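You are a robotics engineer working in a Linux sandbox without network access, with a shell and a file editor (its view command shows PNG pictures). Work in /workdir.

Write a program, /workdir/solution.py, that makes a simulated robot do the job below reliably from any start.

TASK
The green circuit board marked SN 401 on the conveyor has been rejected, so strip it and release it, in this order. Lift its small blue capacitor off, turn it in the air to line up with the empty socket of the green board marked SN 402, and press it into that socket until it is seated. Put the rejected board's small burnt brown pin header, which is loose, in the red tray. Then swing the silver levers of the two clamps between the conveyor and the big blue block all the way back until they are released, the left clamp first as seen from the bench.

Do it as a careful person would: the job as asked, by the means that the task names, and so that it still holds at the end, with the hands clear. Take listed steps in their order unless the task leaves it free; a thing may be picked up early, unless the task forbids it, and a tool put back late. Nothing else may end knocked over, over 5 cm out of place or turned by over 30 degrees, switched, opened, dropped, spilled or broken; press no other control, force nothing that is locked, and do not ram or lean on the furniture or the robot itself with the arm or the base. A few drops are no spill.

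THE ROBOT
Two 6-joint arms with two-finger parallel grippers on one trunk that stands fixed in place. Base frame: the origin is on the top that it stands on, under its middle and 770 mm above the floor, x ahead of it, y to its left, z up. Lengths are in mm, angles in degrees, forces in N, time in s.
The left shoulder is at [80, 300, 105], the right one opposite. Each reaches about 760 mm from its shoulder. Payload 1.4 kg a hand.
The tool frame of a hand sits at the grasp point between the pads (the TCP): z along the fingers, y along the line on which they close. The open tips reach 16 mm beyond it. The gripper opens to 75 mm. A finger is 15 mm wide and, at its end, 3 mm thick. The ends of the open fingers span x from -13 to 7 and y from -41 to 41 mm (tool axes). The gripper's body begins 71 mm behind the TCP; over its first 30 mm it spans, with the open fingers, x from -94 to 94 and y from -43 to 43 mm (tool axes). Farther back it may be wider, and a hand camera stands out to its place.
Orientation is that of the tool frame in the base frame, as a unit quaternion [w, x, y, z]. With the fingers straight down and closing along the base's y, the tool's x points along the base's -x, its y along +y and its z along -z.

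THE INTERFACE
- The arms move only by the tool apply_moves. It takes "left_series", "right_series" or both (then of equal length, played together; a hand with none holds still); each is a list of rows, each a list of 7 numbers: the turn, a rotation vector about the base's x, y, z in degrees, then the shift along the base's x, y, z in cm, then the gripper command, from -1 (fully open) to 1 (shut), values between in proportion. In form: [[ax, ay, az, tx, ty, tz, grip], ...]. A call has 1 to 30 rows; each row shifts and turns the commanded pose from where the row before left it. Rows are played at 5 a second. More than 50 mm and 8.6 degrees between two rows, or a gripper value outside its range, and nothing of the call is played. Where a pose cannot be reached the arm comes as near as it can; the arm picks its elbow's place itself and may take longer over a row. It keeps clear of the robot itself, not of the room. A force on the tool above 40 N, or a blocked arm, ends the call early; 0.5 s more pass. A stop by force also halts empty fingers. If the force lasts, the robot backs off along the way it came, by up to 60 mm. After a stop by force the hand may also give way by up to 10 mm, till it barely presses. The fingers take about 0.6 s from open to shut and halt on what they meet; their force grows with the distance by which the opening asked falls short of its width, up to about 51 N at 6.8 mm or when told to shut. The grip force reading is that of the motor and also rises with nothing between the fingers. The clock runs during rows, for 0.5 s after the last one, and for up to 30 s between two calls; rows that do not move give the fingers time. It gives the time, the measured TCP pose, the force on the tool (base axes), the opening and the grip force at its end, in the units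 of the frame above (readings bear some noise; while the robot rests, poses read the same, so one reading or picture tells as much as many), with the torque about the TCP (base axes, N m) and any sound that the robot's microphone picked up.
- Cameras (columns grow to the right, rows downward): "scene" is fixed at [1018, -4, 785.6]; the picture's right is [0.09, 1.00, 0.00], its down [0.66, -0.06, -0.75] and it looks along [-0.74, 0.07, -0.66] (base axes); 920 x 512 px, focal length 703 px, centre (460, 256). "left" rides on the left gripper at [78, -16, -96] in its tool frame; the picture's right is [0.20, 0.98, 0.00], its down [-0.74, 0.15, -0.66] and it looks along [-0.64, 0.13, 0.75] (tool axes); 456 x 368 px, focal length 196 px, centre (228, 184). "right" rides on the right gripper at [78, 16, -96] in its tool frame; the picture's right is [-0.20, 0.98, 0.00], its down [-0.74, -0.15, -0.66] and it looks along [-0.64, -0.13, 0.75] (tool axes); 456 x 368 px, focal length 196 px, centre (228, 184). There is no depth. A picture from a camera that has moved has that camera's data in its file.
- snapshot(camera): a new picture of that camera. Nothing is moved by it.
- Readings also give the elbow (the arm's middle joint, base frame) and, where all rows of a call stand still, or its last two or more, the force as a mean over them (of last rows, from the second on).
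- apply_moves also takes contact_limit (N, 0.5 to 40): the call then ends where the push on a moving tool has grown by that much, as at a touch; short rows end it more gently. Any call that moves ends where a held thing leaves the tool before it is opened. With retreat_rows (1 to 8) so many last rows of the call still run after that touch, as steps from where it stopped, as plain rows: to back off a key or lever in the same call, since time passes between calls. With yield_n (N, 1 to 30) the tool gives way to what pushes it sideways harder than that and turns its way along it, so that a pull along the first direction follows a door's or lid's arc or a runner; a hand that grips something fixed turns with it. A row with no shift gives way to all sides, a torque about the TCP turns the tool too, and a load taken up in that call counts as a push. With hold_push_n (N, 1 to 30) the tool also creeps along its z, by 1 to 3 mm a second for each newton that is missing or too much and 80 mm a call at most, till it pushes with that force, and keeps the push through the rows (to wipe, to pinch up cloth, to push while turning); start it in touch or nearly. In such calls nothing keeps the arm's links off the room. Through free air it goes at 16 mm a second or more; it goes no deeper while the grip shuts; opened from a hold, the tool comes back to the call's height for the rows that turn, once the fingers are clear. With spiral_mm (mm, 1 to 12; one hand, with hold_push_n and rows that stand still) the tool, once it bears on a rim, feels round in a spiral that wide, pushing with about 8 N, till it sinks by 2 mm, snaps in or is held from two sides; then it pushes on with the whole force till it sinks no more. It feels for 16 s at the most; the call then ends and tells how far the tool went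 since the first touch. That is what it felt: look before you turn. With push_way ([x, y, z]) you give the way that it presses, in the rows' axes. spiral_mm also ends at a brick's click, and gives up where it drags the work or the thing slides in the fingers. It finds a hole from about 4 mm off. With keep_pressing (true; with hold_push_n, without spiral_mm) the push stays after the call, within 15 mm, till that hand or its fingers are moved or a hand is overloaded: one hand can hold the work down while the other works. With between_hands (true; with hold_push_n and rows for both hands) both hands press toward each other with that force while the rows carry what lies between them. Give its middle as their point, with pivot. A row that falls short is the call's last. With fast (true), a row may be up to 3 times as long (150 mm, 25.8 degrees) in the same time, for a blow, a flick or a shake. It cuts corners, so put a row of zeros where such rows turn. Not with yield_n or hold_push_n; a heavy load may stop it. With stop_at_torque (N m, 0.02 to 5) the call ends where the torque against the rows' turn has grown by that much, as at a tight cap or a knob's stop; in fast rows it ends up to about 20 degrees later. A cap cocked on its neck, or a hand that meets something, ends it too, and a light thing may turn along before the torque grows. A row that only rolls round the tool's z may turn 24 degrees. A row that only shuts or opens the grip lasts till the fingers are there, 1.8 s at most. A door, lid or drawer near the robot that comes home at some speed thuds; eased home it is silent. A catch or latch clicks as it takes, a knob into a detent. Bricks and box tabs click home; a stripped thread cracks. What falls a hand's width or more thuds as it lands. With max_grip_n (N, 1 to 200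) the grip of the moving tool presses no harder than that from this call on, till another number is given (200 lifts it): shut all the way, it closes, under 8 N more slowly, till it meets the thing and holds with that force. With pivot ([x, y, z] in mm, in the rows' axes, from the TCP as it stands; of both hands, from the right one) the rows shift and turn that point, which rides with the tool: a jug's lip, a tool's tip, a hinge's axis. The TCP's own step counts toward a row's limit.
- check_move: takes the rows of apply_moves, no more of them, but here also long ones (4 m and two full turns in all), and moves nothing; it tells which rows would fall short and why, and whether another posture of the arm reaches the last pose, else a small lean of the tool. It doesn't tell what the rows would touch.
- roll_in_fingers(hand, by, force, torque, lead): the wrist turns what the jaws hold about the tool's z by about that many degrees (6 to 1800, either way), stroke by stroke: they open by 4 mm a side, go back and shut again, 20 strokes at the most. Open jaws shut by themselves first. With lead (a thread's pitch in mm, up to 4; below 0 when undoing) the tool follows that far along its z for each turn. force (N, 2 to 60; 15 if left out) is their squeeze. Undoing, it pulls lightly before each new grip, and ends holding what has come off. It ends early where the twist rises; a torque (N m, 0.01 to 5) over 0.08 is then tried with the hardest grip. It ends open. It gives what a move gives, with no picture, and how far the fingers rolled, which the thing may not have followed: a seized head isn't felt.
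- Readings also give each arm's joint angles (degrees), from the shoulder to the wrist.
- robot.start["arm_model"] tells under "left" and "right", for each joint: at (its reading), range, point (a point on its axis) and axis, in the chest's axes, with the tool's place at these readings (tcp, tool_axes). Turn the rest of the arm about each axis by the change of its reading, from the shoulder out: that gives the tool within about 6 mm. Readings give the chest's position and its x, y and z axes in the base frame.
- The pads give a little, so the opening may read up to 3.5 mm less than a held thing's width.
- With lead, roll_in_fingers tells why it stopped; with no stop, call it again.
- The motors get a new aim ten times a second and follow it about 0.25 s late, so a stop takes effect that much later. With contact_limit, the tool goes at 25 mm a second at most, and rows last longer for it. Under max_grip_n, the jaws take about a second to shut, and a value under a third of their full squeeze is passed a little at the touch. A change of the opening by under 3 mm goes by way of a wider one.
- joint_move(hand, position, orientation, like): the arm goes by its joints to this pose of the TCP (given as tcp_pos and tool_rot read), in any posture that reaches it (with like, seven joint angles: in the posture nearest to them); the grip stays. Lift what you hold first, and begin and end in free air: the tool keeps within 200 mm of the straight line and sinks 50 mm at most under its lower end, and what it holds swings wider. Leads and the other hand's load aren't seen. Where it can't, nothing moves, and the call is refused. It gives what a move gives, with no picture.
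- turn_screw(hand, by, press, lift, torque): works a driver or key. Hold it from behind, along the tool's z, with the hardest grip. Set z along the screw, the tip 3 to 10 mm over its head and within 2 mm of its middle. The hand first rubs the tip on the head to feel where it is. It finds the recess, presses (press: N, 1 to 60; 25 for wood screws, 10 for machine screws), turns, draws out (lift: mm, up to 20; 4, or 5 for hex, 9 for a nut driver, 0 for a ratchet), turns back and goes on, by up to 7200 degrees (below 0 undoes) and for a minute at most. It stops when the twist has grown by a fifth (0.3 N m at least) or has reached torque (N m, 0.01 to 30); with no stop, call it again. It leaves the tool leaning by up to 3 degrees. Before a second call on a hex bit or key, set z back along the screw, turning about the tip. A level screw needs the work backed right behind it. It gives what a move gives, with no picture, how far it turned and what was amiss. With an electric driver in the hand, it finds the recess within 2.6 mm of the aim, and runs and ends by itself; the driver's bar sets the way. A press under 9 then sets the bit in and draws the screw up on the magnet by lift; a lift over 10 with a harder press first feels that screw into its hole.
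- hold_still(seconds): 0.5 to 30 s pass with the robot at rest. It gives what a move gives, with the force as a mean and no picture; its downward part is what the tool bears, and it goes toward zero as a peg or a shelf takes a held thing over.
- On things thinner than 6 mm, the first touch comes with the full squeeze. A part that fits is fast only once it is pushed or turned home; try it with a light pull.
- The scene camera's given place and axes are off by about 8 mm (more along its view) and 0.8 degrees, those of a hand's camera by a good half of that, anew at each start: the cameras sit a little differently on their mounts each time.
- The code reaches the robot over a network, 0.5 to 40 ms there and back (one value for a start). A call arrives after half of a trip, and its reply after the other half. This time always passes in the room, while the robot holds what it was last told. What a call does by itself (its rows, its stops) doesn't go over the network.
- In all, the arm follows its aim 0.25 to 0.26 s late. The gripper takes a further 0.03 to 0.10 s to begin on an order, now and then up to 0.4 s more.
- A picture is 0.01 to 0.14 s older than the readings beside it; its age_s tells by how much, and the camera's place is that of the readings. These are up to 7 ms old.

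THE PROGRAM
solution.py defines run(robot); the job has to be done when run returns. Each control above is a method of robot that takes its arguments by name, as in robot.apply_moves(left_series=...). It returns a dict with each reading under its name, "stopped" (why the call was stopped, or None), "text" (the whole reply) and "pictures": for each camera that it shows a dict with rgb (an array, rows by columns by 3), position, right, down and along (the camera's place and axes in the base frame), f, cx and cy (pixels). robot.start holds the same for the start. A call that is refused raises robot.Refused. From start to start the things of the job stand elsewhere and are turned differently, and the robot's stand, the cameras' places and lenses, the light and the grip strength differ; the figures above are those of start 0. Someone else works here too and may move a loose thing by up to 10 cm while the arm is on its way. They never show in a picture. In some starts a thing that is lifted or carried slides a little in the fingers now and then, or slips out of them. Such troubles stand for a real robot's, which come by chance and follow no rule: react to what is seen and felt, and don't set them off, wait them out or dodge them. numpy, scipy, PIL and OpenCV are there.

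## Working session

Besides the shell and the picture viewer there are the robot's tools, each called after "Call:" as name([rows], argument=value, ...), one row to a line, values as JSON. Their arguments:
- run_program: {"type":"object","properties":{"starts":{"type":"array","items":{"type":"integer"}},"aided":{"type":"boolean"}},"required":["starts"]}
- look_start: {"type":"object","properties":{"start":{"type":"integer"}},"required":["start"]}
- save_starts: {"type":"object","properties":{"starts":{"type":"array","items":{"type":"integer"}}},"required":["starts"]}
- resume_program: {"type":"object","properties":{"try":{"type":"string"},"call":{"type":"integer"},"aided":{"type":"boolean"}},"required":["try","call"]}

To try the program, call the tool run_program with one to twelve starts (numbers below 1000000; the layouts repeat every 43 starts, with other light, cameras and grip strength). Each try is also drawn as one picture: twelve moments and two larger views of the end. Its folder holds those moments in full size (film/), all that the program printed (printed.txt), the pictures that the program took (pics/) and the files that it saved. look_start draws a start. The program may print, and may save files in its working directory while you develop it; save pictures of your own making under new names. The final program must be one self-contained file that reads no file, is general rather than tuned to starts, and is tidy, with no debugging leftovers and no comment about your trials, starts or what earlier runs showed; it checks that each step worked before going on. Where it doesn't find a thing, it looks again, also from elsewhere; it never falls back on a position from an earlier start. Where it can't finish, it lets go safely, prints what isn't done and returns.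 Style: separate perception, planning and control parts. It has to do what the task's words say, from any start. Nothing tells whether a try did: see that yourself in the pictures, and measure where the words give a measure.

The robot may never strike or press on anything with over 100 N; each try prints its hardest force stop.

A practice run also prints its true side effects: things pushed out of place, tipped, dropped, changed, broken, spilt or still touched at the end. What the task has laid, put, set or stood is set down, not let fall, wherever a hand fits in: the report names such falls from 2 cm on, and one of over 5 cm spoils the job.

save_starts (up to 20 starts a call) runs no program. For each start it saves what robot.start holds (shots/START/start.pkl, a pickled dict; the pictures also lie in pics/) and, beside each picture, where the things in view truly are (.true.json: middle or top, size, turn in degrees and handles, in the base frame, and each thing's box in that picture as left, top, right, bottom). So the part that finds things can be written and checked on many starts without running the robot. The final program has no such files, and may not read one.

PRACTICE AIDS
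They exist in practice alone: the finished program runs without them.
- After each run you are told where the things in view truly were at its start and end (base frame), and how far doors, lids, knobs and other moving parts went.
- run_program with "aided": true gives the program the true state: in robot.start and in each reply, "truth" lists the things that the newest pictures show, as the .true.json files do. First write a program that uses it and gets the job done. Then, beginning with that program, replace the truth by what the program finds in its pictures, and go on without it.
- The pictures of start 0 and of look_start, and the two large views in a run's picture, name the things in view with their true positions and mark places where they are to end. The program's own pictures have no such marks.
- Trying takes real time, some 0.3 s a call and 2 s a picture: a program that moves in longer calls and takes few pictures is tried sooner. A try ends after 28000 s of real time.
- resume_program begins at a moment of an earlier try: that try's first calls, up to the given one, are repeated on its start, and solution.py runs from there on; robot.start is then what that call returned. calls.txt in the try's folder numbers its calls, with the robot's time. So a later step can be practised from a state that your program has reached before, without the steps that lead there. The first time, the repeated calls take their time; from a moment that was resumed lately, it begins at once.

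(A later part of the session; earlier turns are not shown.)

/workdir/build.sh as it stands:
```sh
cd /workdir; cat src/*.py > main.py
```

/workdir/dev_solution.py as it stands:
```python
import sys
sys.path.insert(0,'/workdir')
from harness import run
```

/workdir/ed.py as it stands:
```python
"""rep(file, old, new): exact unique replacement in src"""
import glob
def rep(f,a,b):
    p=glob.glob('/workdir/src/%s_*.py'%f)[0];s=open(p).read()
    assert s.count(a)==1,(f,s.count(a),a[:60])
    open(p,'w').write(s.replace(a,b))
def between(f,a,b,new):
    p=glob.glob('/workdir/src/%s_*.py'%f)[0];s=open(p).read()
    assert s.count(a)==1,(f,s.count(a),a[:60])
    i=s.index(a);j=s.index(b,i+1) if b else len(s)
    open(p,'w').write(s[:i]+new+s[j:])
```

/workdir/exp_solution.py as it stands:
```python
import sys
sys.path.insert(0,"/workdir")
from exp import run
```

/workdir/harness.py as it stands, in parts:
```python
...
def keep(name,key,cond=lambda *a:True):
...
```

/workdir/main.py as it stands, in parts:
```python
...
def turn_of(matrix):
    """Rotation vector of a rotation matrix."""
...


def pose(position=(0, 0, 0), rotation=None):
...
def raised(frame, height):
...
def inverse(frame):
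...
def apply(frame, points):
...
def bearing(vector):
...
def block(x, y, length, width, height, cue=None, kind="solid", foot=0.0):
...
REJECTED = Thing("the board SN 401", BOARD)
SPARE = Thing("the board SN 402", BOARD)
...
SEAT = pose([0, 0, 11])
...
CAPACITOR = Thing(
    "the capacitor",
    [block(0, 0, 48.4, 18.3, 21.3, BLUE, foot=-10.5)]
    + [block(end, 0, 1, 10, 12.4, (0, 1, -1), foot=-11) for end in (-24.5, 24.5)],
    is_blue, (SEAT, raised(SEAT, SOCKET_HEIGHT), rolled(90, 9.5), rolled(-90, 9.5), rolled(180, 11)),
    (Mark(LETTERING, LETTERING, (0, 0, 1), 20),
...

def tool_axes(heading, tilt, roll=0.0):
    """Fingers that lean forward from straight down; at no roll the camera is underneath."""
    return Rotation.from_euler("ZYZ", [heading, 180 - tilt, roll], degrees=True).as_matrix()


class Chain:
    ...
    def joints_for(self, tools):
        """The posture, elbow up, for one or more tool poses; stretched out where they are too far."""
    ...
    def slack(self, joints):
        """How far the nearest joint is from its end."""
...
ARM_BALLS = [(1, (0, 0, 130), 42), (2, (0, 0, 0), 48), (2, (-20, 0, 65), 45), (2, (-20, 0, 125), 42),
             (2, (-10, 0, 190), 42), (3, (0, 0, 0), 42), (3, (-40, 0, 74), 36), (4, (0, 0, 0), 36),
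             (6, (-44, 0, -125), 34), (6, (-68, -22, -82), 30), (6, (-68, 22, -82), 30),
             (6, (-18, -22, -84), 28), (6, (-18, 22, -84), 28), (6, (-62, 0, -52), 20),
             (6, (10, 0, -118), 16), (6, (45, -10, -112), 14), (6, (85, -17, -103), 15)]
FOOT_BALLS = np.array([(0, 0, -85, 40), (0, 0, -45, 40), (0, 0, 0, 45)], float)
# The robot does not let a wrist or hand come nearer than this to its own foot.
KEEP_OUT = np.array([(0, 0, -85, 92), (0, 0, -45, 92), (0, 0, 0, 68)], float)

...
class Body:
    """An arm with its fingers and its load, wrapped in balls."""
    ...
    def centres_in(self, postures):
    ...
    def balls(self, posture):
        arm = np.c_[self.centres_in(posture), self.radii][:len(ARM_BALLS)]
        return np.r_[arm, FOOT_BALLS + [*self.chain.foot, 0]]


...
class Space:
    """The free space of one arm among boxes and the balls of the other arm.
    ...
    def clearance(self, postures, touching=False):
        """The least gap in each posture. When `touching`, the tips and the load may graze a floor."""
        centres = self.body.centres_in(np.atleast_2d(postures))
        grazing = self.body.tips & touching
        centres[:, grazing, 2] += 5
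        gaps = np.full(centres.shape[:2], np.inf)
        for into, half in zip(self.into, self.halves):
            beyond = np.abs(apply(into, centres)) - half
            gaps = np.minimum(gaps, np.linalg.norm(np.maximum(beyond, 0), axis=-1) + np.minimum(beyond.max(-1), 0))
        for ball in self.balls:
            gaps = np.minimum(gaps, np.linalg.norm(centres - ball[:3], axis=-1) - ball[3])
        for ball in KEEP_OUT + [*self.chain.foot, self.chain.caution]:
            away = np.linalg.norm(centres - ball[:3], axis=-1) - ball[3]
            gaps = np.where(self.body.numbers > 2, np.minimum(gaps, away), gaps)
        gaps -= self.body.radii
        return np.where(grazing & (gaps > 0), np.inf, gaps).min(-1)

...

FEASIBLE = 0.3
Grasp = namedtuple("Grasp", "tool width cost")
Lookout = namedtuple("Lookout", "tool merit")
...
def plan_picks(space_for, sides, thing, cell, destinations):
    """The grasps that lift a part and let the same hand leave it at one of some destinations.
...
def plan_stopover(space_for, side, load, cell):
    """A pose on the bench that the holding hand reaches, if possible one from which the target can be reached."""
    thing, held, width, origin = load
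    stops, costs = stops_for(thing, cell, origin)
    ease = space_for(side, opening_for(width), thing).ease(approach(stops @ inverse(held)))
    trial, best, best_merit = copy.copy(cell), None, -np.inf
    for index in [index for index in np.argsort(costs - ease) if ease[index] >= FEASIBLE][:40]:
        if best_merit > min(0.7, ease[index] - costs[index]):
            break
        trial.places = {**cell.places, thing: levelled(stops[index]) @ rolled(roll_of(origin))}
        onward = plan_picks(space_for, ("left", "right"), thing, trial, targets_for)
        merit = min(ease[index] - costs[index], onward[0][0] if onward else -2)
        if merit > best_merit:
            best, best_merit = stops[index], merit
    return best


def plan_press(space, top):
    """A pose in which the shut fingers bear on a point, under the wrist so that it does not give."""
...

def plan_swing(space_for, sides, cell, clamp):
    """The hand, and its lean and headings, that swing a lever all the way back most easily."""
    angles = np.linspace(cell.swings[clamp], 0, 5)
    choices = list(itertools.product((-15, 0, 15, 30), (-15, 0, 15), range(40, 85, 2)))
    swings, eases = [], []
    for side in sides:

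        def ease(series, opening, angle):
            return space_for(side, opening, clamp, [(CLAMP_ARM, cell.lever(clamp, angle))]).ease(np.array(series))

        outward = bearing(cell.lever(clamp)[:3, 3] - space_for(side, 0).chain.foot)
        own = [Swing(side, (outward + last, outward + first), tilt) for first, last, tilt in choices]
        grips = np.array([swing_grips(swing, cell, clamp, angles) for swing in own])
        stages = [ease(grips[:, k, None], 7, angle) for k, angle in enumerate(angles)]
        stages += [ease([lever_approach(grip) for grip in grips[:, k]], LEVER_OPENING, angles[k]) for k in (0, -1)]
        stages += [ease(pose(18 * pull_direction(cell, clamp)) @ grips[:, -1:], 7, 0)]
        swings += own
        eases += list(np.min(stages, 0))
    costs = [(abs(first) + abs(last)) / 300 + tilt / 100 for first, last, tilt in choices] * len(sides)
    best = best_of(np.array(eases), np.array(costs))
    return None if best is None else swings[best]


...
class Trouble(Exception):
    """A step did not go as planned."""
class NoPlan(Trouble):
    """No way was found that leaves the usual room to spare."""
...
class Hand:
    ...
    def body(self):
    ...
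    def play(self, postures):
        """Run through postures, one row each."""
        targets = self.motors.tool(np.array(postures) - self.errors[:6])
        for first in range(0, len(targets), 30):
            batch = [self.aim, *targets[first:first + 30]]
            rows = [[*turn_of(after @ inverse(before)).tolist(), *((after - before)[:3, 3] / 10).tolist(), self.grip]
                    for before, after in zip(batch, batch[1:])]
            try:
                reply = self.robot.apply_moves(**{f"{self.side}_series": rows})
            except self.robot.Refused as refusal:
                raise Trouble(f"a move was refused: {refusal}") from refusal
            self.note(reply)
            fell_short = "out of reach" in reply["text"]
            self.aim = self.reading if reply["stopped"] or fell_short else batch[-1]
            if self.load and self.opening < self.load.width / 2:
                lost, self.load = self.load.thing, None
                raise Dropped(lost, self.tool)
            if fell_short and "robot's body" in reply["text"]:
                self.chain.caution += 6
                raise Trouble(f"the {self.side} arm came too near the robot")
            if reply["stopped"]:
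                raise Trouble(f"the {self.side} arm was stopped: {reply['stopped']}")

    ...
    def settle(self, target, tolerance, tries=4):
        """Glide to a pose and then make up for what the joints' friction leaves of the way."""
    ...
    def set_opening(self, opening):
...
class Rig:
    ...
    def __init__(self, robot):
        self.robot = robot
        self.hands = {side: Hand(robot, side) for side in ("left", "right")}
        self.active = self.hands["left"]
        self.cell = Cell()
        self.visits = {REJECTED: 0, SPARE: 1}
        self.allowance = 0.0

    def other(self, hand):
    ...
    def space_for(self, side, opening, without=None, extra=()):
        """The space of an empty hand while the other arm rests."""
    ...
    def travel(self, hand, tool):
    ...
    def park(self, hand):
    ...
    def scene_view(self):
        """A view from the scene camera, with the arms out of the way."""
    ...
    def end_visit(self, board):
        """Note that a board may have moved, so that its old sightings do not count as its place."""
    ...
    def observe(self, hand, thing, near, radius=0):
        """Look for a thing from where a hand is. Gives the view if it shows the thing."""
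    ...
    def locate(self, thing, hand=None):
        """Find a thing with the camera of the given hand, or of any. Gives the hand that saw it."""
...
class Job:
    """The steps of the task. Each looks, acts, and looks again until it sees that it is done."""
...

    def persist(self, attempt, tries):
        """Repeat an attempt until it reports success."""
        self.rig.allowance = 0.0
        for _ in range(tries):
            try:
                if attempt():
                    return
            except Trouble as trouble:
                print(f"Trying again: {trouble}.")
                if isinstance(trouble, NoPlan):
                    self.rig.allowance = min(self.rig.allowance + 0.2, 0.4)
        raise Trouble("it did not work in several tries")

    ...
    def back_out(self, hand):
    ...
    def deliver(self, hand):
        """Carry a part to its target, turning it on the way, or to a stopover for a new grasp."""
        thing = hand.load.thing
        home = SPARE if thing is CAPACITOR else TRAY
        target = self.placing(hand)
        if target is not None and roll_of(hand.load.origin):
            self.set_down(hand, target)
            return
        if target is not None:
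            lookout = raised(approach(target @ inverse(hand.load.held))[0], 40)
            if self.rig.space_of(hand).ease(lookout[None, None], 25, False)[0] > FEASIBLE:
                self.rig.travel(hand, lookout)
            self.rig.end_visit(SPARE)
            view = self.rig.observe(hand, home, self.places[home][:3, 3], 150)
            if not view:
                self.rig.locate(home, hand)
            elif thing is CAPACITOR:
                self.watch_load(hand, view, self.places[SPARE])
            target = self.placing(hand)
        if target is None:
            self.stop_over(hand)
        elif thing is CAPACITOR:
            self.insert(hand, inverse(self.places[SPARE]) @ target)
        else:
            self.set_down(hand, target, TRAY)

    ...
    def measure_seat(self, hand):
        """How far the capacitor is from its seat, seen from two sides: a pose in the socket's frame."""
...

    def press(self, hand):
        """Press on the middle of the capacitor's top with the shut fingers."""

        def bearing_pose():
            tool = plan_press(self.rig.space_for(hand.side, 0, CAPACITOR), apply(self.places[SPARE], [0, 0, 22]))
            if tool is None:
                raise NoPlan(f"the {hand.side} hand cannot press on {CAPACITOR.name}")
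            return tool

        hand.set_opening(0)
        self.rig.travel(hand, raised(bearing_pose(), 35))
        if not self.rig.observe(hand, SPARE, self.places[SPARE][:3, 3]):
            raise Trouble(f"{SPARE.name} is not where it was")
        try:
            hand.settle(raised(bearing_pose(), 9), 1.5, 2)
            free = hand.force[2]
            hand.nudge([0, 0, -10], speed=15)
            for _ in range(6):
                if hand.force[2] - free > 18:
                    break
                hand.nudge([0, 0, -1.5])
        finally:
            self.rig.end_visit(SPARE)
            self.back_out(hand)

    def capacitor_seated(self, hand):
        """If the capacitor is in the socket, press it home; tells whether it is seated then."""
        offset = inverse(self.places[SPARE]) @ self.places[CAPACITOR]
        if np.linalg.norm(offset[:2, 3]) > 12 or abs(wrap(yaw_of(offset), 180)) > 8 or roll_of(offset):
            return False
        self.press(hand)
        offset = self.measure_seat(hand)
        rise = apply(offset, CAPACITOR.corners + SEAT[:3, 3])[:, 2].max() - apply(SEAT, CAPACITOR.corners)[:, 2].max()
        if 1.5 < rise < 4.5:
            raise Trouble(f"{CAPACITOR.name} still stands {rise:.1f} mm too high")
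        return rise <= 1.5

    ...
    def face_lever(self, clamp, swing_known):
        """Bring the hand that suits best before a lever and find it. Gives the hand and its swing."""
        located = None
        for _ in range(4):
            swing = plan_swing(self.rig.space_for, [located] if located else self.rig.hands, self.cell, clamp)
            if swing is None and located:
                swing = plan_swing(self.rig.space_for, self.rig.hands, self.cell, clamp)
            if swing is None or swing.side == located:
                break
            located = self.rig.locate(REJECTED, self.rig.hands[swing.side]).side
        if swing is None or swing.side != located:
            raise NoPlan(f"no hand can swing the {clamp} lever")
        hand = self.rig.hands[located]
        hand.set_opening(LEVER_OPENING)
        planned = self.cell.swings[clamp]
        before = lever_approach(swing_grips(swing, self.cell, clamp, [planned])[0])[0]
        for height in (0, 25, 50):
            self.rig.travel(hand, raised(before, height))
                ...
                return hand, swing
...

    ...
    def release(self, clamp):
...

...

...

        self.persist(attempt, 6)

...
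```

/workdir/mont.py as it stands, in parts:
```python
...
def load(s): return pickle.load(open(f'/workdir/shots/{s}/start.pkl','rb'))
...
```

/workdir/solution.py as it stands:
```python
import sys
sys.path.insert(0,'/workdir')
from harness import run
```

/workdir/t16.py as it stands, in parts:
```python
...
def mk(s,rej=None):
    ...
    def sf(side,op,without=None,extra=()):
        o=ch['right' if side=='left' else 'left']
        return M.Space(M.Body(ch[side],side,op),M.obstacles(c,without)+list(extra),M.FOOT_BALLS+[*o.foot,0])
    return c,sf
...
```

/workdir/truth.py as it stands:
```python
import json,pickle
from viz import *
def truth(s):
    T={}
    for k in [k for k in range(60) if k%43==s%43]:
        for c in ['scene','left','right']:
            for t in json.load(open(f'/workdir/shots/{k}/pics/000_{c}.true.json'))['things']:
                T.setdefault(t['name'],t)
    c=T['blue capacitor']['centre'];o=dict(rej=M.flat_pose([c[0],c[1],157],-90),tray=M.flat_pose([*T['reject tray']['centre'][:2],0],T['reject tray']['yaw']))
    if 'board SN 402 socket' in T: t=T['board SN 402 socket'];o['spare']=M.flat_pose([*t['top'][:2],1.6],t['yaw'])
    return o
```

```bash
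cd /workdir && export OMP_NUM_THREADS=1; cat > e8.py <<'EOF'
from ed import *
rep('r','''    def persist(self, attempt, tries):
        """Repeat an attempt until it reports success."""
        self.rig.allowance = 0.0
''','''    def persist(self, attempt, tries, allowance=0.0):
        """Repeat an attempt until it reports success; where no plan is found, make do with less room."""
        self.rig.allowance = allowance
''')
rep('r','min(self.rig.allowance + 0.2, 0.4)','min(self.rig.allowance + 0.25, MOST_ALLOWANCE)')
rep('r','self.persist(attempt, 6)','self.persist(attempt, 6, MOST_ALLOWANCE)')
between('r','        located = None\n','        hand = self.rig.hands[located]','''        located = None
        for _ in range(4):
            swing = plan_swing(self.rig.space_for, self.cell, clamp, located)
            if swing is None or swing.side == located:
                break
            located = self.rig.locate(REJECTED, self.rig.hands[swing.side]).side
        if swing is None or swing.side != located:
            raise NoPlan(f"no hand can swing the {clamp} lever")
''')
rep('m','FEASIBLE = 0.3\n','FEASIBLE, MOST_ALLOWANCE = 0.3, 0.8\n')
rep('m','def plan_swing(space_for, sides, cell, clamp):','def plan_swing(space_for, cell, clamp, favoured):')
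rep('m','''    swings, eases = [], []
    for side in sides:
''','''    swings, eases, costs = [], [], []
    for side in SIDES:
''')
rep('m','''        eases += list(np.min(stages, 0))
    costs = [(abs(first) + abs(last)) / 300 + tilt / 100 for first, last, tilt in choices] * len(sides)
''','''        eases += list(np.min(stages, 0))
        costs += [(abs(first) + abs(last)) / 300 + tilt / 100 - 0.3 * (side == favoured)
                  for first, last, tilt in choices]
''')
rep('m','plan_picks(space_for, ("left", "right"), thing','plan_picks(space_for, SIDES, thing')
rep('k','\n\ndef tool_axes(','\nSIDES = ("left", "right")\n\n\ndef tool_axes(')
rep('q','for side in ("left", "right")}','for side in SIDES}')
EOF
python e8.py; sh build.sh; python -c "import main"
```

```text
(no output)
```

Call:
run_program(starts=[11,38,31], aided=true)

```text
start 11: the program ran to its end; ended at 326 s after 184 calls; force stops 0; side effects: none; picture: runs/028_start11/film.png
truly, at the start (base frame, mm): blue capacitor middle [574.0, 24.0, 174.0], turned -48.0 degrees; board SN 402 socket top [113.0, 80.0, 2.0], turned -90.0 degrees; burnt pin header middle [545.0, 24.0, 162.0], turned -90.0 degrees; reject tray middle [241.0, -204.0, 16.0], turned -93.0 degrees; left swing clamp middle [644.0, 87.0, 199.0], turned to 58.0 degrees (shut 0.0, open 58.0); right swing clamp middle [644.0, -41.0, 198.0], turned to 58.0 degrees (shut 0.0, open 58.0); board carrier middle [574.0, -476.0, 156.0], turned -90.0 degrees; small pin header middle [675.0, -408.0, 165.0], turned -115.0 degrees; left clamp piston middle [618.0, 92.0, 169.0], slid to 1.6 (shut 0.0, open 4.0); small pin header middle [678.0, -432.0, 165.0], turned -68.0 degrees; board carrier middle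 [574.0, 559.0, 156.0], turned -90.0 degrees; small pin header middle [681.0, -456.0, 165.0], turned -71.0 degrees; small pin header middle [704.0, -412.0, 165.0], turned -77.0 degrees; circuit board middle [574.0, 24.0, 159.0], turned -90.0 degrees; board carrier middle [574.0, 24.0, 156.0], turned -90.0 degrees; small pin header middle [675.0, -480.0, 165.0], turned -74.0 degrees
truly, at the end (base frame, mm): blue capacitor middle [116.0, 89.0, 13.0], turned -90.0 degrees; board SN 402 socket top [115.0, 89.0, 2.0], turned -90.0 degrees; burnt pin header middle [242.0, -207.0, 10.0], turned 176.0 degrees; reject tray middle [241.0, -204.0, 16.0], turned -93.0 degrees; left swing clamp middle [664.0, 101.0, 199.0], turned to -0.0 degrees (shut 0.0, open 58.0); right swing clamp middle [664.0, -27.0, 198.0], turned to 0.1 degrees (shut 0.0, open 58.0); main switch middle [255.0, -545.0, 65.0], turned to 90.0 degrees (shut 0.0, open 90.0); reverse button middle [245.0, -620.0, 60.0], slid to -0.0 (shut 0.0, open 3.0); stop button middle [245.0, -680.0, 60.0], slid to -0.0 (shut 0.0, open 3.0); lamp switch middle [330.0, -545.0, 65.0], turned to 0.0 degrees (shut 0.0, open 90.0); forward button middle [245.0, -740.0, 60.0], slid to -0.0 (shut 0.0, open 3.0); measure button middle [7.0, -690.0, 41.0], slid to -0.0 (shut 0.0, open 3.0); emergency stop switch middle [265.0, -840.0, 79.0], slid to 0.0 (shut 0.0, open 8.0); board carrier middle [574.0, -476.0, 156.0], turned -90.0 degrees
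truly, parts that move: left swing clamp turns from 0 (shut) to 58 (open) degrees: 58 at the start, -0 to 58 on the way, -0 at the end; right swing clamp turns from 0 (shut) to 58 (open) degrees: 58 at the start, -0 to 58 on the way, 0.1 at the end; left clamp piston slides from 0 (shut) to 4 (open) mm: 1.6 at the start, -0 to 1.6 on the way, -0 at the end; emergency stop switch slides from 0 (shut) to 8 (open) mm: 0 at the start, 0 to 0 on the way, 0 at the end; main switch turns from 0 (shut) to 90 (open) degrees: 90 at the start, 90 to 90 on the way, 90 at the end; reverse button slides from 0 (shut) to 3 (open) mm: -0 at the start, -0 to -0 on the way, -0 at the end; lamp switch turns from 0 (shut) to 90 (open) degrees: 0 at the start, 0 to 0 on the way, 0 at the end; stop button slides from 0 (shut) to 3 (open) mm: -0 at the start, -0 to -0 on the way, -0 at the end
Trying again: the capacitor has left the fingers.
All steps are done.
sim 326s cpu 60s views 55

start 38: the program ran to its end; ended at 251 s after 144 calls; force stops 0; side effects: none; picture: runs/028_start38/film.png
truly, at the start (base frame, mm): blue capacitor middle [524.0, 74.0, 174.0], turned -48.0 degrees; board SN 402 socket top [197.0, 210.0, 2.0], turned -58.0 degrees; burnt pin header middle [495.0, 74.0, 162.0], turned -90.0 degrees; reject tray middle [187.0, -161.0, 16.0], turned -160.0 degrees; left swing clamp middle [594.0, 137.0, 199.0], turned to 58.0 degrees (shut 0.0, open 58.0); right swing clamp middle [594.0, 9.0, 198.0], turned to 58.0 degrees (shut 0.0, open 58.0); board carrier middle [524.0, -426.0, 156.0], turned -90.0 degrees; left clamp piston middle [568.0, 142.0, 169.0], slid to 1.6 (shut 0.0, open 4.0); circuit board middle [197.0, 210.0, 4.0],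 turned -58.0 degrees; circuit board middle [524.0, 74.0, 159.0], turned -90.0 degrees; board carrier middle [524.0, 74.0, 156.0], turned -90.0 degrees; board carrier middle [524.0, 609.0, 156.0], turned -90.0 degrees
truly, at the end (base frame, mm): blue capacitor middle [200.0, 217.0, 13.0], turned -58.0 degrees; board SN 402 socket top [199.0, 217.0, 2.0], turned -58.0 degrees; burnt pin header middle [186.0, -165.0, 10.0], turned -162.0 degrees; reject tray middle [187.0, -161.0, 16.0], turned -160.0 degrees; left swing clamp middle [614.0, 151.0, 199.0], turned to 0.0 degrees (shut 0.0, open 58.0); right swing clamp middle [614.0, 23.0, 198.0], turned to 0.0 degrees (shut 0.0, open 58.0); stop button middle [195.0, -630.0, 60.0], slid to -0.0 (shut 0.0, open 3.0); tester lid middle [150.0, 710.0, 94.0], turned to -0.0 degrees (shut 0.0, open 100.0); forward button middle [195.0, -690.0, 60.0], slid to -0.0 (shut 0.0, open 3.0); test button middle [-2.0, 615.0, 65.0], slid to -0.0 (shut 0.0, open 3.0); emergency stop switch middle [215.0, -790.0, 79.0], slid to 0.0 (shut 0.0, open 8.0); tester power switch middle [-5.0, 800.0, 70.0], turned to 0.0 degrees (shut 0.0, open 90.0); board carrier middle [524.0, 609.0, 156.0], turned -90.0 degrees; circuit board middle [199.0, 217.0, 4.0], turned -58.0 degrees; board tester cord middle [157.0, 936.0, 10.0]
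truly, parts that move: left swing clamp turns from 0 (shut) to 58 (open) degrees: 58 at the start, 0 to 58 on the way, 0 at the end; right swing clamp turns from 0 (shut) to 58 (open) degrees: 58 at the start, -0 to 58 on the way, 0 at the end; left clamp piston slides from 0 (shut) to 4 (open) mm: 1.6 at the start, -0 to 1.6 on the way, -0 at the end; tester lid turns from 0 (shut) to 100 (open) degrees: -0 at the start, -0 to -0 on the way, -0 at the end; test button slides from 0 (shut) to 3 (open) mm: -0 at the start, -0 to -0 on the way, -0 at the end; tester power switch turns from 0 (shut) to 90 (open) degrees: 0 at the start, 0 to 0 on the way, 0 at the end; right socket contact slides from 0 (shut) to 2 (open) mm: -0 at the start, -0 to 0.4 on the way, 0.4 at the end; left socket contact slides from 0 (shut) to 2 (open) mm: -0 at the start, -0 to 0.6 on the way, -0 at the end
Trying again: the right hand cannot press on the capacitor.
All steps are done.
sim 251s cpu 38s views 40

start 31: the program ran to its end; ended at 312 s after 167 calls; force stops 0; side effects: none; picture: runs/028_start31/film.png
truly, at the start (base frame, mm): blue capacitor middle [524.0, 74.0, 174.0], turned -48.0 degrees; board SN 402 socket top [85.0, 130.0, 2.0], turned -90.0 degrees; burnt pin header middle [495.0, 74.0, 162.0], turned -90.0 degrees; reject tray middle [195.0, -38.0, 16.0], turned -8.0 degrees; left swing clamp middle [594.0, 137.0, 199.0], turned to 58.0 degrees (shut 0.0, open 58.0); right swing clamp middle [594.0, 9.0, 198.0], turned to 58.0 degrees (shut 0.0, open 58.0); board carrier middle [524.0, -426.0, 156.0], turned -90.0 degrees; left clamp piston middle [568.0, 142.0, 169.0], slid to 1.6 (shut 0.0, open 4.0); small pin header middle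 [625.0, -358.0, 165.0], turned -115.0 degrees; lamp switch middle [280.0, -495.0, 65.0], turned to 0.0 degrees (shut 0.0, open 90.0); small pin header middle [628.0, -382.0, 165.0], turned -68.0 degrees; circuit board middle [524.0, 74.0, 159.0], turned -90.0 degrees; board carrier middle [524.0, 74.0, 156.0], turned -90.0 degrees; small pin header middle [631.0, -406.0, 165.0], turned -71.0 degrees; small pin header middle [654.0, -362.0, 165.0], turned -77.0 degrees; small pin header middle [657.0, -386.0, 165.0], turned -80.0 degrees
truly, at the end (base frame, mm): blue capacitor middle [88.0, 135.0, 13.0], turned -90.0 degrees; board SN 402 socket top [88.0, 135.0, 2.0], turned -91.0 degrees; burnt pin header middle [197.0, -39.0, 10.0], turned 117.0 degrees; reject tray middle [195.0, -38.0, 16.0], turned -8.0 degrees; left swing clamp middle [614.0, 151.0, 199.0], turned to 0.6 degrees (shut 0.0, open 58.0); right swing clamp middle [614.0, 23.0, 198.0], turned to 0.0 degrees (shut 0.0, open 58.0); reverse button middle [195.0, -570.0, 60.0], slid to -0.0 (shut 0.0, open 3.0); main switch middle [205.0, -495.0, 65.0], turned to 90.0 degrees (shut 0.0, open 90.0); stop button middle [195.0, -630.0, 60.0], slid to -0.0 (shut 0.0, open 3.0); tester lid middle [150.0, 710.0, 94.0], turned to -0.0 degrees (shut 0.0, open 100.0); lamp switch middle [280.0, -495.0, 65.0], turned to 0.0 degrees (shut 0.0, open 90.0); forward button middle [195.0, -690.0, 60.0], slid to -0.0 (shut 0.0, open 3.0); emergency stop switch middle [215.0, -790.0, 79.0], slid to 0.0 (shut 0.0, open 8.0); test button middle [-2.0, 615.0, 65.0], slid to -0.0 (shut 0.0, open 3.0); board carrier middle [524.0, 609.0, 156.0], turned -90.0 degrees; measure button middle [-43.0, -640.0, 41.0], slid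 to -0.0 (shut 0.0, open 3.0)
truly, parts that move: left swing clamp turns from 0 (shut) to 58 (open) degrees: 58 at the start, 0.6 to 58 on the way, 0.6 at the end; right swing clamp turns from 0 (shut) to 58 (open) degrees: 58 at the start, 0 to 58 on the way, 0 at the end; left clamp piston slides from 0 (shut) to 4 (open) mm: 1.6 at the start, -0 to 1.6 on the way, -0 at the end; lamp switch turns from 0 (shut) to 90 (open) degrees: 0 at the start, 0 to 0 on the way, 0 at the end; tester lid turns from 0 (shut) to 100 (open) degrees: -0 at the start, -0 to -0 on the way, -0 at the end; test button slides from 0 (shut) to 3 (open) mm: -0 at the start, -0 to -0 on the way, -0 at the end; reverse button slides from 0 (shut) to 3 (open) mm: -0 at the start, -0 to -0 on the way, -0 at the end; stop button slides from 0 (shut) to 3 (open) mm: -0 at the start, -0 to -0 on the way, -0 at the end
All steps are done.
sim 312s cpu 58s views 47
```

```bash
cd /workdir && cat > g.sh <<'EOF'
# g.sh RUN [pattern]: digest of events
P=${2:-"ENDS|seat |TROUBLE|SLIP|pick|stop_over|set_down|NOTE|SOUND|STOP|insert|swing_lever"}
for d in runs/$1*; do echo "== $d"; grep -E "$P" $d/events.txt | tr -s ' ' | sed -e 's/\.0,/,/g' -e 's/\.0\]/]/g' -e 's/, None//' | cut -c1-190; done
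EOF
sh g.sh 028; grep -E "nudge|pull" runs/028_start31/events.txt | tr -s ' ' | tr '\n' ';'
```

```text
== runs/028_start11
 28.8 pick l capacitor w18 t54
 44.5 stop_over l
 44.5 set_down l [220. 70. 14.5]/93.4
 59.0 pick l capacitor w18 t20
 78.6 insert l [ 0. 0. 11.]/180.0
 83.0 STOP stopped in row 6 (left hand): the held thing left the tool; the commanded pose is now the measured one
 84.9 TROUBLE the capacitor has left the fingers
 98.8 measure_seat l
105.9 seat [-1.4 -0.3 2.7] [ 11.3 0.5 177.9]
130.9 pick r capacitor w18 t20
149.1 insert r [ 0. -0. 11.]/180.0
155.4 ENDS [ 8.5 13.3 3.5 8.4] lag [-2. 1.7 0.1] [0.3 1.5 1.3] [([114, 79, 19], -90, 15)] [([113, 80, 2], -90)]
164.2 ENDS [2.1 2.6 2.6 3. ] lag [-2.3 2.1 3.4] [-0.2 3. 8.9] [([115, 89, 13], -90, 2)] [([115, 89, 2], -90)]
184.4 measure_seat r
189.1 seat [-0.6 0.2 -0. ] [ 0.6 -0.2 179.9]
211.4 pick l header w18 t48
228.3 set_down l [ 252.1 -216.7 10.6]/-2.0 tray
266.4 swing_lever r left right t78 [17.2 32.2]
300.6 swing_lever r right right t64 [22.5 22.5]
== runs/028_start31
 31.6 pick l capacitor w18 t36
 47.9 stop_over l
 47.9 set_down l [185. 70. 10.8]/90.3
 87.6 pick r capacitor w18 t20
108.4 insert r [ 0. 0. 11.]/180.0
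115.2 ENDS [ 7.3 12.2 2.5 7.5] lag [ 0.4 -2.3 0.1] [ 1.2 -2. 0.3] [([86, 127, 19], -89, 16)] [([85, 130, 2], -90)]
123.7 ENDS [1.1 1.3 0.1 0.4] lag [-1.2 -0.9 2.5] [0.9 1.6 6.8] [([88, 135, 13], -90, 1)] [([88, 135, 2], -91)]
168.7 measure_seat l
178.3 seat [ 0.3 0.4 -0.6] [ -0.3 0.1 -179.9]
187.9 pick l header w18 t30
208.4 set_down l [190.6 -43.2 10.6]/-67.0 tray
241.3 swing_lever l left left t52 [-18.4 -18.4]
283.0 swing_lever l right left t60 [-29.6 -29.6]
== runs/028_start38
 49.8 pick r capacitor w48 t50
 65.3 NOTE right hand out of reach, approached as far as the arm can row 19 (row 19: the arm would meet the other arm; short by 5.0 mm and 1.0 degrees)
 65.3 insert r [ 0. -0. 11.]/180.0
 72.5 ENDS [ 9.1 13.9 3.9 8.7] lag [-3.5 -0.5 -1.7] [-1.7 -5.3 -0.7] [([200, 207, 21], -57, 13)] [([197, 210, 2], -58)]
 81.3 ENDS [ 1.1 -0.1 1. -0.2] lag [-2. 0.4 1.2] [-0.3 2.3 1.8] [([200, 217, 13], -58, 3)] [([200, 217, 2], -58)]
 91.4 TROUBLE the right hand cannot press on the capacitor
108.7 measure_seat r
114.9 seat [-0.3 0.7 -0.1] [ -0.7 -0.5 -179.8]
128.3 pick l header w18 t38
144.4 set_down l [ 194.7 -175.4 10.6]/20.0 tray
182.7 swing_lever l left left t60 [-15.6 -15.6]
225.7 swing_lever r right right t64 [28.1 28.1]
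164.0 nudge -10.0 [-0.5 1.9 0.8] [ 98. 133.4 39.7] [-0.3 0.2 4.9];164.7 nudge -1.5 [-0.5 2.1 1.8] [ 98. 133.6 39.2] [-1.3 -0.5 13.4];165.4 nudge -1.5 [-0.6 2.2 2.9] [ 97.8 133.7 38.8] [ 0.3 0.2 18.5];166.1 nudge -1.5 [-1. 2.7 3.3] [ 97.4 134.3 37.8] [ 0.5 0. 18.8];166.8 nudge -1.5 [-1.3 3.1 4.5] [ 97.1 134.7 37.5] [ 1. -0.6 22.8];255.5 pull 3 N lag 0.6;256.2 pull 4 N lag 2.9;257.0 pull 6 N lag 5.0;257.7 pull 8 N lag 7.1;258.4 pull 11 N lag 9.4;259.1 pull 11 N lag 11.5;259.8 pull 14 N lag 13.4;260.6 pull 15 N lag 15.6;297.2 pull 3 N lag -0.8;298.0 pull 5 N lag 1.1;298.7 pull 6 N lag 3.8;299.4 pull 6 N lag 5.9;300.1 pull 7 N lag 8.0;300.9 pull 5 N lag 10.4;301.6 pull 10 N lag 12.5;302.3 pull 11 N lag 14.9;
```

```bash
cd /workdir && cat > exp.py <<'EOF'
import harness as H,main as M,numpy as np,pickle
def run(robot):
    j=M.Job(robot);rig=j.rig;out=[];rng=np.random.default_rng(1)
    rig.scene_view()
    for side in ('right','left'):
        hand=rig.hands[side];o=hand.outward;other=rig.other(hand)
        rig.park(other)
        rig.travel(hand,M.pose([230,-40*o,120],M.tool_axes(-60*o,20)));hand.set_opening(41)
        n=0
        while n<(420 if side=='right' else 100):
            p=[rng.uniform(40,300),-rng.uniform(60,330)*o,rng.uniform(10,170)]
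            T=M.pose(p,M.tool_axes(M.bearing(p-hand.chain.foot)+rng.uniform(-70,70),rng.uniform(0,65)))
            q=hand.chain.joints_for(T)
            if hand.chain.slack(q)<3: continue
            B=other.body.balls(other.posture)
            C=hand.body.centres_in(q)
            G=np.linalg.norm(C[:,None]-B[:,:3],axis=-1)-B[:,3]-hand.body.radii[:,None]
            if not 0<G.min()<75: continue
            row=[*M.turn_of(T@M.inverse(hand.aim)).tolist(),*((T-hand.aim)[:3,3]/10).tolist(),hand.grip]
            r=robot.check_move(**{side+'_series':[row]});n+=1
            out.append((side,T,q,G,r['text']))
    pickle.dump(out,open('keep.pkl','wb'))
EOF
cp exp_solution.py solution.py
```

```text
(no output)
```

Call:
run_program(starts=[0], aided=true)

```text
start 0: the program ran to its end; ended at 31 s after 528 calls; force stops 0; side effects: none; picture: runs/029_start0/film.png
truly, at the start (base frame, mm): blue capacitor middle [524.0, 124.0, 174.0], turned -48.0 degrees; board SN 402 socket top [242.0, 121.0, 2.0], turned 53.0 degrees; burnt pin header middle [495.0, 124.0, 162.0], turned -90.0 degrees; reject tray middle [192.0, -149.0, 16.0], turned -32.0 degrees; left swing clamp middle [594.0, 187.0, 199.0], turned to 58.0 degrees (shut 0.0, open 58.0); right swing clamp middle [594.0, 59.0, 198.0], turned to 58.0 degrees (shut 0.0, open 58.0); board carrier middle [524.0, -376.0, 156.0], turned -90.0 degrees; left clamp piston middle [568.0, 192.0, 169.0], slid to 1.6 (shut 0.0, open 4.0); board carrier middle [524.0, 124.0, 156.0], turned -90.0 degrees; circuit board middle [524.0, 124.0, 159.0], turned -90.0 degrees; small pin header middle [625.0, -308.0, 165.0], turned -115.0 degrees; small pin header middle [628.0, -332.0, 165.0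], turned -68.0 degrees; small pin header middle [631.0, -356.0, 165.0], turned -71.0 degrees; small pin header middle [625.0, -380.0, 165.0], turned -74.0 degrees; small pin header middle [654.0, -312.0, 165.0], turned -77.0 degrees; small pin header middle [651.0, -360.0, 165.0], turned -83.0 degrees
truly, at the end (base frame, mm): blue capacitor middle [524.0, 124.0, 174.0], turned -48.0 degrees; board SN 402 socket top [242.0, 121.0, 2.0], turned 53.0 degrees; burnt pin header middle [495.0, 124.0, 162.0], turned -90.0 degrees; reject tray middle [192.0, -149.0, 16.0], turned -32.0 degrees; left swing clamp middle [594.0, 187.0, 199.0], turned to 58.0 degrees (shut 0.0, open 58.0); right swing clamp middle [594.0, 59.0, 198.0], turned to 58.0 degrees (shut 0.0, open 58.0); stop button middle [195.0, -580.0, 60.0], slid to -0.0 (shut 0.0, open 3.0); reverse button middle [195.0, -520.0, 60.0], slid to -0.0 (shut 0.0, open 3.0); circuit board middle [242.0, 121.0, 4.0], turned 53.0 degrees; forward button middle [195.0, -640.0, 60.0], slid to -0.0 (shut 0.0, open 3.0); main switch middle [205.0, -445.0, 65.0], turned to 90.0 degrees (shut 0.0, open 90.0); emergency stop switch middle [215.0, -740.0, 79.0], slid to 0.0 (shut 0.0, open 8.0); lamp switch middle [280.0, -445.0, 65.0], turned to 0.0 degrees (shut 0.0, open 90.0); measure button middle [-43.0, -590.0, 41.0], slid to -0.0 (shut 0.0, open 3.0); board carrier middle [524.0, 124.0, 156.0], turned -90.0 degrees; circuit board middle [524.0, 124.0, 159.0], turned -90.0 degrees
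truly, parts that move: left swing clamp turns from 0 (shut) to 58 (open) degrees: 58 at the start, 58 to 58 on the way, 58 at the end; right swing clamp turns from 0 (shut) to 58 (open) degrees: 58 at the start, 58 to 58 on the way, 58 at the end; left clamp piston slides from 0 (shut) to 4 (open) mm: 1.6 at the start, 1.6 to 1.6 on the way, 1.6 at the end; tester lid turns from 0 (shut) to 100 (open) degrees: -0 at the start, -0 to -0 on the way, -0 at the end; test button slides from 0 (shut) to 3 (open) mm: -0 at the start, -0 to -0 on the way, -0 at the end; stop button slides from 0 (shut) to 3 (open) mm: -0 at the start, -0 to -0 on the way, -0 at the end; tester power switch turns from 0 (shut) to 90 (open) degrees: 0 at the start, 0 to 0 on the way, 0 at the end; reverse button slides from 0 (shut) to 3 (open) mm: -0 at the start, -0 to -0 on the way, -0 at the end
```

```bash
cd /workdir && cp dev_solution.py solution.py && python - <<'EOF'
import pickle,glob,re,collections,numpy as np
o=pickle.load(open(sorted(glob.glob('runs/*/keep.pkl'))[-1],'rb'))
print(collections.Counter(re.sub(r'[-\d.]+','#',t)[:150] for *_,t in o).most_common(6))
bad=np.array(['other arm' in t for *_,t in o]);G=np.array([g for _,_,_,g,_ in o])
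g=G.min((1,2))
for lo in range(0,75,8): m=(g>=lo)&(g<lo+8);print(lo,m.sum(),bad[m].sum())
for i in np.argsort(-g*bad)[:25]:
    a,b=np.unravel_index(G[i].argmin(),G[i].shape);print(o[i][0],o[i][1][:3,3].round(),'%.0f'%g[i],a,b,re.findall(r'short by [\d.]+',o[i][4]))
EOF
```

```text
[('every row is in reach', 380), ('right hand would fall short: row # (row #: the arm would meet the other arm; short by # mm and # degrees; no clear posture reaches the last pose from ', 57), ("right hand would fall short: row # (row #: the arm would meet the robot's body; short by # mm and # degrees; no clear posture reaches the last pose fr", 50), ("left hand would fall short: row # (row #: the arm would meet the robot's body; short by # mm and # degrees; no clear posture reaches the last pose fro", 14), ('left hand would fall short: row # (row #: the arm would meet the other arm; short by # mm and # degrees; no clear posture reaches the last pose from h', 10), ("right hand would fall short: row # (row #: the arm would meet the robot's body; short by # mm and # degrees; another posture of the arm reaches the la", 6)]
0 42 27
8 49 27
16 38 10
24 40 3
32 66 2
40 56 0
48 64 0
56 71 0
64 69 0
72 25 0
left [ 40. -96.  89.] 34 6 1 ['short by 11.0']
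left [  48. -147.   74.] 32 10 0 ['short by 13.0']
right [ 90. 113.  98.] 31 6 1 ['short by 10.0']
right [ 61. 160.  75.] 30 9 0 ['short by 23.0']
right [ 83. 124. 113.] 24 6 1 ['short by 11.0']
right [ 55. 107. 163.] 23 6 1 ['short by 13.0']
right [ 54.  87. 128.] 22 6 1 ['short by 17.0']
right [ 69.  94. 138.] 21 6 1 ['short by 18.0']
left [ 101. -122.  161.] 20 6 1 ['short by 12.0']
right [ 45. 189.  55.] 20 6 0 ['short by 25.0']
right [ 74. 183. 168.] 19 9 1 ['short by 14.0']
right [ 64. 149.  74.] 18 6 0 ['short by 31.0']
left [  58. -154.   92.] 17 6 1 ['short by 40.0']
right [ 44. 134.  82.] 17 5 1 ['short by 35.0']
right [177. 308.  37.] 17 9 19 ['short by 3.0']
right [142. 151. 145.] 15 6 1 ['short by 13.0']
right [ 52. 100. 162.] 15 6 1 ['short by 24.0']
right [172. 198. 130.] 15 6 1 ['short by 22.0']
right [132. 205. 157.] 14 9 0 ['short by 6.0']
right [153. 295.  71.] 14 42 19 ['short by 7.0']
right [140. 303.  55.] 14 20 18 ['short by 9.0']
right [113. 186. 102.] 14 6 1 ['short by 31.0']
left [ 140. -288.   73.] 14 64 19 ['short by 14.0']
right [ 63. 202. 131.] 13 13 0 ['short by 4.0']
left [ 151. -229.   34.] 13 9 19 ['short by 6.0']
```

```bash
cd /workdir && cmp solution.py dev_solution.py; export OMP_NUM_THREADS=1; python - <<'EOF'
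import pickle,glob,re,collections,numpy as np
from t16 import *
o=pickle.load(open(sorted(glob.glob('runs/*/keep.pkl'))[-1],'rb'))
rows=[]
for side,T,q,G,t in o:
    body=M.Body(ch[side],side,41);oth=ch['left' if side=='right' else 'right']
    pole=M.Space(body,[(M.BENCH_AND_POLE[1:],np.eye(4))],np.zeros((0,4))).clearance(q)[0]
    ko=M.Space(body,[([M.block(5000,0,1,1,1)],np.eye(4))],M.KEEP_OUT+[*oth.foot,0]).clearance(q)[0]
    rows.append((pole,ko,G[:,:17].min(),G[:,17:].min(),"robot's body" in t,'other arm' in t))
R=np.array(rows,float)
b=R[:,4]>0;a=R[:,5]>0
print('body: pole,keepout,arm,foot');print(R[b][np.argsort(-np.minimum(R[b,0],R[b,1]))][:15,:4])
print('body w/ pole>20');print(R[b&(R[:,0]>20)][:,:4].T)
ok=~a&~b
for pad in (0,10,15,20):
  for padf in (0,10,20,30):
    m=np.minimum(np.minimum(R[:,2]-pad,R[:,3]-padf),R[:,0])>3.6
    print(pad,padf,'accepted',m.sum(),'of which bad',(m&~ok).sum(),'lost ok',(~m&ok).sum())
EOF
```

```text
body: pole,keepout,arm,foot
[[27. 18. 63. 64.]
 [37. 16. 38. 60.]
 [26. 16. 73. 68.]
 [14. 18. 74. 53.]
 [62. 11. 58. 59.]
 [40. 10. 83. 62.]
 [46.  9. 47. 58.]
 [23.  9. 25. 45.]
 [ 7.  5. 65. 42.]
 [46.  4. 90. 56.]
 [36.  4. 44. 31.]
 [44.  3. 34. 55.]
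 [ 3.  6. 39. 37.]
 [59.  2. 39. 50.]
 [36.  0. 21. 52.]]
body w/ pole>20
[[ 26.  20.  23.  36.  55.  65.  36.  59.  27.  61.  41.  26.  22.  62.  46.  51.  46.  53.  40.  60.  38.  59.  50.  59.  70.  25.  53.  37.  24.  44.]
 [-24. -36.   9.   0. -26. -26.   4. -16.  18. -50. -20.  16.  -6.  11.   4. -25.   9.  -5.  10. -46. -31. -24.  -7.   2. -48. -42. -23.  16. -13.   3.]
 [  6.   3.  25.  21.  52.  65.  44.  54.  63.  46.  28.  73.  18.  58.  90.  62.  47.  75.  83.  59.  17.  66.  28.  39.  72.  56.  57.  38.  68.  34.]
 [ 12.   3.  45.  52.  26.  26.  31.  25.  64.   2.  16.  68.  19.  59.  56.  20.  58.  38.  62.   6.  17.  28.  42.  50.   4.   7.  29.  60.  29.  55.]]
0 0 accepted 383 of which bad 62 lost ok 59
0 10 accepted 369 of which bad 53 lost ok 64
0 20 accepted 348 of which bad 39 lost ok 71
0 30 accepted 326 of which bad 31 lost ok 85
10 0 accepted 361 of which bad 48 lost ok 67
10 10 accepted 352 of which bad 42 lost ok 70
10 20 accepted 334 of which bad 31 lost ok 77
10 30 accepted 313 of which bad 23 lost ok 90
15 0 accepted 345 of which bad 41 lost ok 76
15 10 accepted 337 of which bad 35 lost ok 78
15 20 accepted 323 of which bad 28 lost ok 85
15 30 accepted 306 of which bad 20 lost ok 94
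20 0 accepted 329 of which bad 37 lost ok 88
20 10 accepted 322 of which bad 31 lost ok 89
20 20 accepted 310 of which bad 24 lost ok 94
20 30 accepted 294 of which bad 16 lost ok 102
```

```bash
cd /workdir && export OMP_NUM_THREADS=1; python - <<'EOF'
import pickle,glob,re,collections,numpy as np
from t16 import *
o=pickle.load(open(sorted(glob.glob('runs/*/keep.pkl'))[-1],'rb'))
rows=[]
for side,T,q,G,t in o:
    body=M.Body(ch[side],side,41);oth=ch['left' if side=='right' else 'right']
    pole=M.Space(body,[(M.BENCH_AND_POLE[1:],np.eye(4))],np.zeros((0,4))).clearance(q)[0]
    C=body.centres_in(q);K=M.KEEP_OUT+[*oth.foot,0]
    GG=np.linalg.norm(C[:,None]-K[:,:3],axis=-1)-K[:,3]-body.radii[:,None]
    ko=GG.min();kt=GG[:17].min()
    rows.append((pole,ko,G[:,:17].min(),kt,"robot's body" in t,'other arm' in t))
    if "robot's body" in t and min(pole,ko)>0: print(side,T[:3,3],T[:3,2]*100,'%.0f %.0f'%(pole,ko),np.unravel_index(GG.argmin(),GG.shape)[0],re.findall(r'short by [\d.]+',t))
R=np.array(rows,float);ok=(R[:,4]==0)&(R[:,5]==0)
for pad in (0,10,15,20):
  for padf in (-15,0,10):
    m=np.minimum(np.minimum(R[:,2]-pad,R[:,1]-padf),R[:,0])>3.6
    print(pad,padf,'accepted',m.sum(),'of which bad',(m&~ok).sum(),'lost ok',(~m&ok).sum())
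EOF
```

```text
right [ 69. 180.  28.] [ -6.  65. -76.] 7 5 13 ['short by 18.0']
right [110. 163.  14.] [ 28.  18. -94.] 23 9 9 ['short by 4.0']
right [239. 217.  74.] [ 80.  19. -56.] 36 0 16 ['short by 5.0']
right [125. 195.  38.] [  9.  53. -85.] 36 4 36 ['short by 4.0']
right [ 65. 170.  56.] [-26.  68. -69.] 27 18 52 ['short by 5.0']
right [ 41. 167.  20.] [-32.  59. -74.] 14 18 52 ['short by 14.0']
right [ 42. 169.  39.] [-41.  67. -63.] 26 16 52 ['short by 16.0']
right [ 59. 171.  50.] [-70.  38. -61.] 62 11 56 ['short by 22.0']
right [ 45. 178.  22.] [-55.  69. -48.] 46 4 52 ['short by 26.0']
right [ 79. 178.  66.] [-41.  56. -72.] 46 9 52 ['short by 4.0']
right [ 62. 176.  52.] [-35.  79. -50.] 40 10 52 ['short by 13.0']
right [124. 186.  17.] [ 51.  44. -74.] 3 6 9 ['short by 13.0']
left [  63. -180.   68.] [-73. -31. -61.] 59 2 20 ['short by 20.0']
left [  49. -166.   66.] [-57. -35. -74.] 37 16 24 ['short by 11.0']
left [ 248. -234.   67.] [ 76. -27. -58.] 44 3 16 ['short by 5.0']
0 -15 accepted 344 of which bad 37 lost ok 73
0 0 accepted 297 of which bad 25 lost ok 108
0 10 accepted 258 of which bad 17 lost ok 139
10 -15 accepted 328 of which bad 27 lost ok 79
10 0 accepted 286 of which bad 19 lost ok 113
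10 10 accepted 252 of which bad 12 lost ok 140
15 -15 accepted 315 of which bad 22 lost ok 87
15 0 accepted 279 of which bad 16 lost ok 117
15 10 accepted 246 of which bad 9 lost ok 143
20 -15 accepted 302 of which bad 18 lost ok 96
20 0 accepted 268 of which bad 13 lost ok 125
20 10 accepted 238 of which bad 6 lost ok 148
```

```bash
cd /workdir && export OMP_NUM_THREADS=1; cat > e8.py <<'EOF'
from ed import *
rep('l','''FOOT_BALLS = np.array([(0, 0, -85, 40), (0, 0, -45, 40), (0, 0, 0, 45)], float)
# The robot does not let a wrist or hand come nearer than this to its own foot.
''','''# The robot does not let a wrist or hand come nearer than this to an arm's foot.
''')
rep('l','''        arm = np.c_[self.centres_in(posture), self.radii][:len(ARM_BALLS)]
        return np.r_[arm, FOOT_BALLS + [*self.chain.foot, 0]]
''','''        """The balls that the other arm has to keep out of."""
        arm = np.c_[self.centres_in(posture), self.radii + 15][:len(ARM_BALLS)]
        return np.r_[arm, KEEP_OUT + [*self.chain.foot, -20]]
''')
rep('l','''        for ball in self.balls:
''','''        for ball in self.balls + [0, 0, 0, self.chain.caution]:
''')
rep('p','''            if self.load and self.opening < self.load.width / 2:
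''','''            if self.load and (self.opening < self.load.width / 2 or "left the tool" in reply["text"]):
''')
rep('p','''            if fell_short and "robot's body" in reply["text"]:''','''            if fell_short and "would meet" in reply["text"]:''')
between('r','    def press(self, hand):','        try:\n            hand.settle(raised(bearing_pose','''    def bearing_pose(self, hand):
        """Where the shut fingers of a hand bear on the seated capacitor."""
        top = apply(self.places[SPARE] @ SEAT, [0, 0, 11])
        tool = plan_press(self.rig.space_for(hand.side, 0, CAPACITOR), top)
        if tool is None:
            raise NoPlan(f"the {hand.side} hand cannot press on {CAPACITOR.name}")
        return tool

    def press(self, hand):
        """Press on the middle of the capacitor's top, with the other hand if need be. Gives the hand."""
        try:
            self.bearing_pose(hand)
        except NoPlan:
            self.bearing_pose(self.rig.other(hand))
            hand = self.rig.locate(SPARE, self.rig.other(hand))
        hand.set_opening(0)
        self.rig.travel(hand, raised(self.bearing_pose(hand), 35))
        if not self.rig.observe(hand, SPARE, self.places[SPARE][:3, 3]):
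            raise Trouble(f"{SPARE.name} is not where it was")
''')
rep('r','hand.settle(raised(bearing_pose(), 9), 1.5, 2)','hand.settle(raised(self.bearing_pose(hand), 9), 1.5, 2)')
rep('r','''            self.rig.end_visit(SPARE)
            self.back_out(hand)

''','''            self.rig.end_visit(SPARE)
            self.back_out(hand)
        return hand

''')
rep('r','''        self.press(hand)
        offset = self.measure_seat(hand)
''','''        offset = self.measure_seat(self.press(hand))
''')
rep('r','27, 24)','27, 33)')
EOF
python e8.py; sh build.sh; python - <<'EOF'
s=open('/workdir/t16.py').read()
s=s.replace("M.FOOT_BALLS+[*o.foot,0])","M.Body(o,'right' if side=='left' else 'left',75).balls(np.array([65.*(-1 if side=='left' else 1),-20,85,70,0,0])))")
open('/workdir/t16.py','w').write(s)
EOF
python t38.py | awk '{print}' | grep -E "stop|^38|r w"
```

```text
4 stop l w18 t20 m1.00 e1.00 [1. 1. 1. 1.] [20. 20. 30. 30.]
11 stop r w18 t20 m1.00 e1.00 [-0.19  1.   -0.28  1.  ] [20. 20. 30. 30.]
15 stop r w18 t20 m1.00 e1.00 [-0.6   1.   -0.66  1.  ] [20. 20. 30. 30.]
20 stop l w18 t12 m0.93 e1.00 [ 1.   -0.16  1.    1.  ] [23. 23. 16. 16.]
21 stop l w18 t12 m0.92 e0.98 [ 1.    1.   -0.07  1.  ] [16. 16. 23. 23.]
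27 stop r w18 t20 m1.00 e1.00 [-0.43  1.   -0.47  1.  ] [20. 20. 30. 30.]
29 stop l w18 t20 m1.00 e1.00 [-0.41  1.    0.29  1.  ] [30. 30. 20. 20.]
31 stop r w18 t18 m0.95 e0.97 [-1.4   1.   -1.59  1.  ] [19. 19. 28. 28.]
35 stop l w18 t20 m1.00 e1.00 [1. 1. 1. 1.] [20. 20. 30. 30.]
38  r w48 t50 m0.46 e1.00 [-0.8   0.93 -0.5   1.  ] [65. 35. 65. 35.]
```

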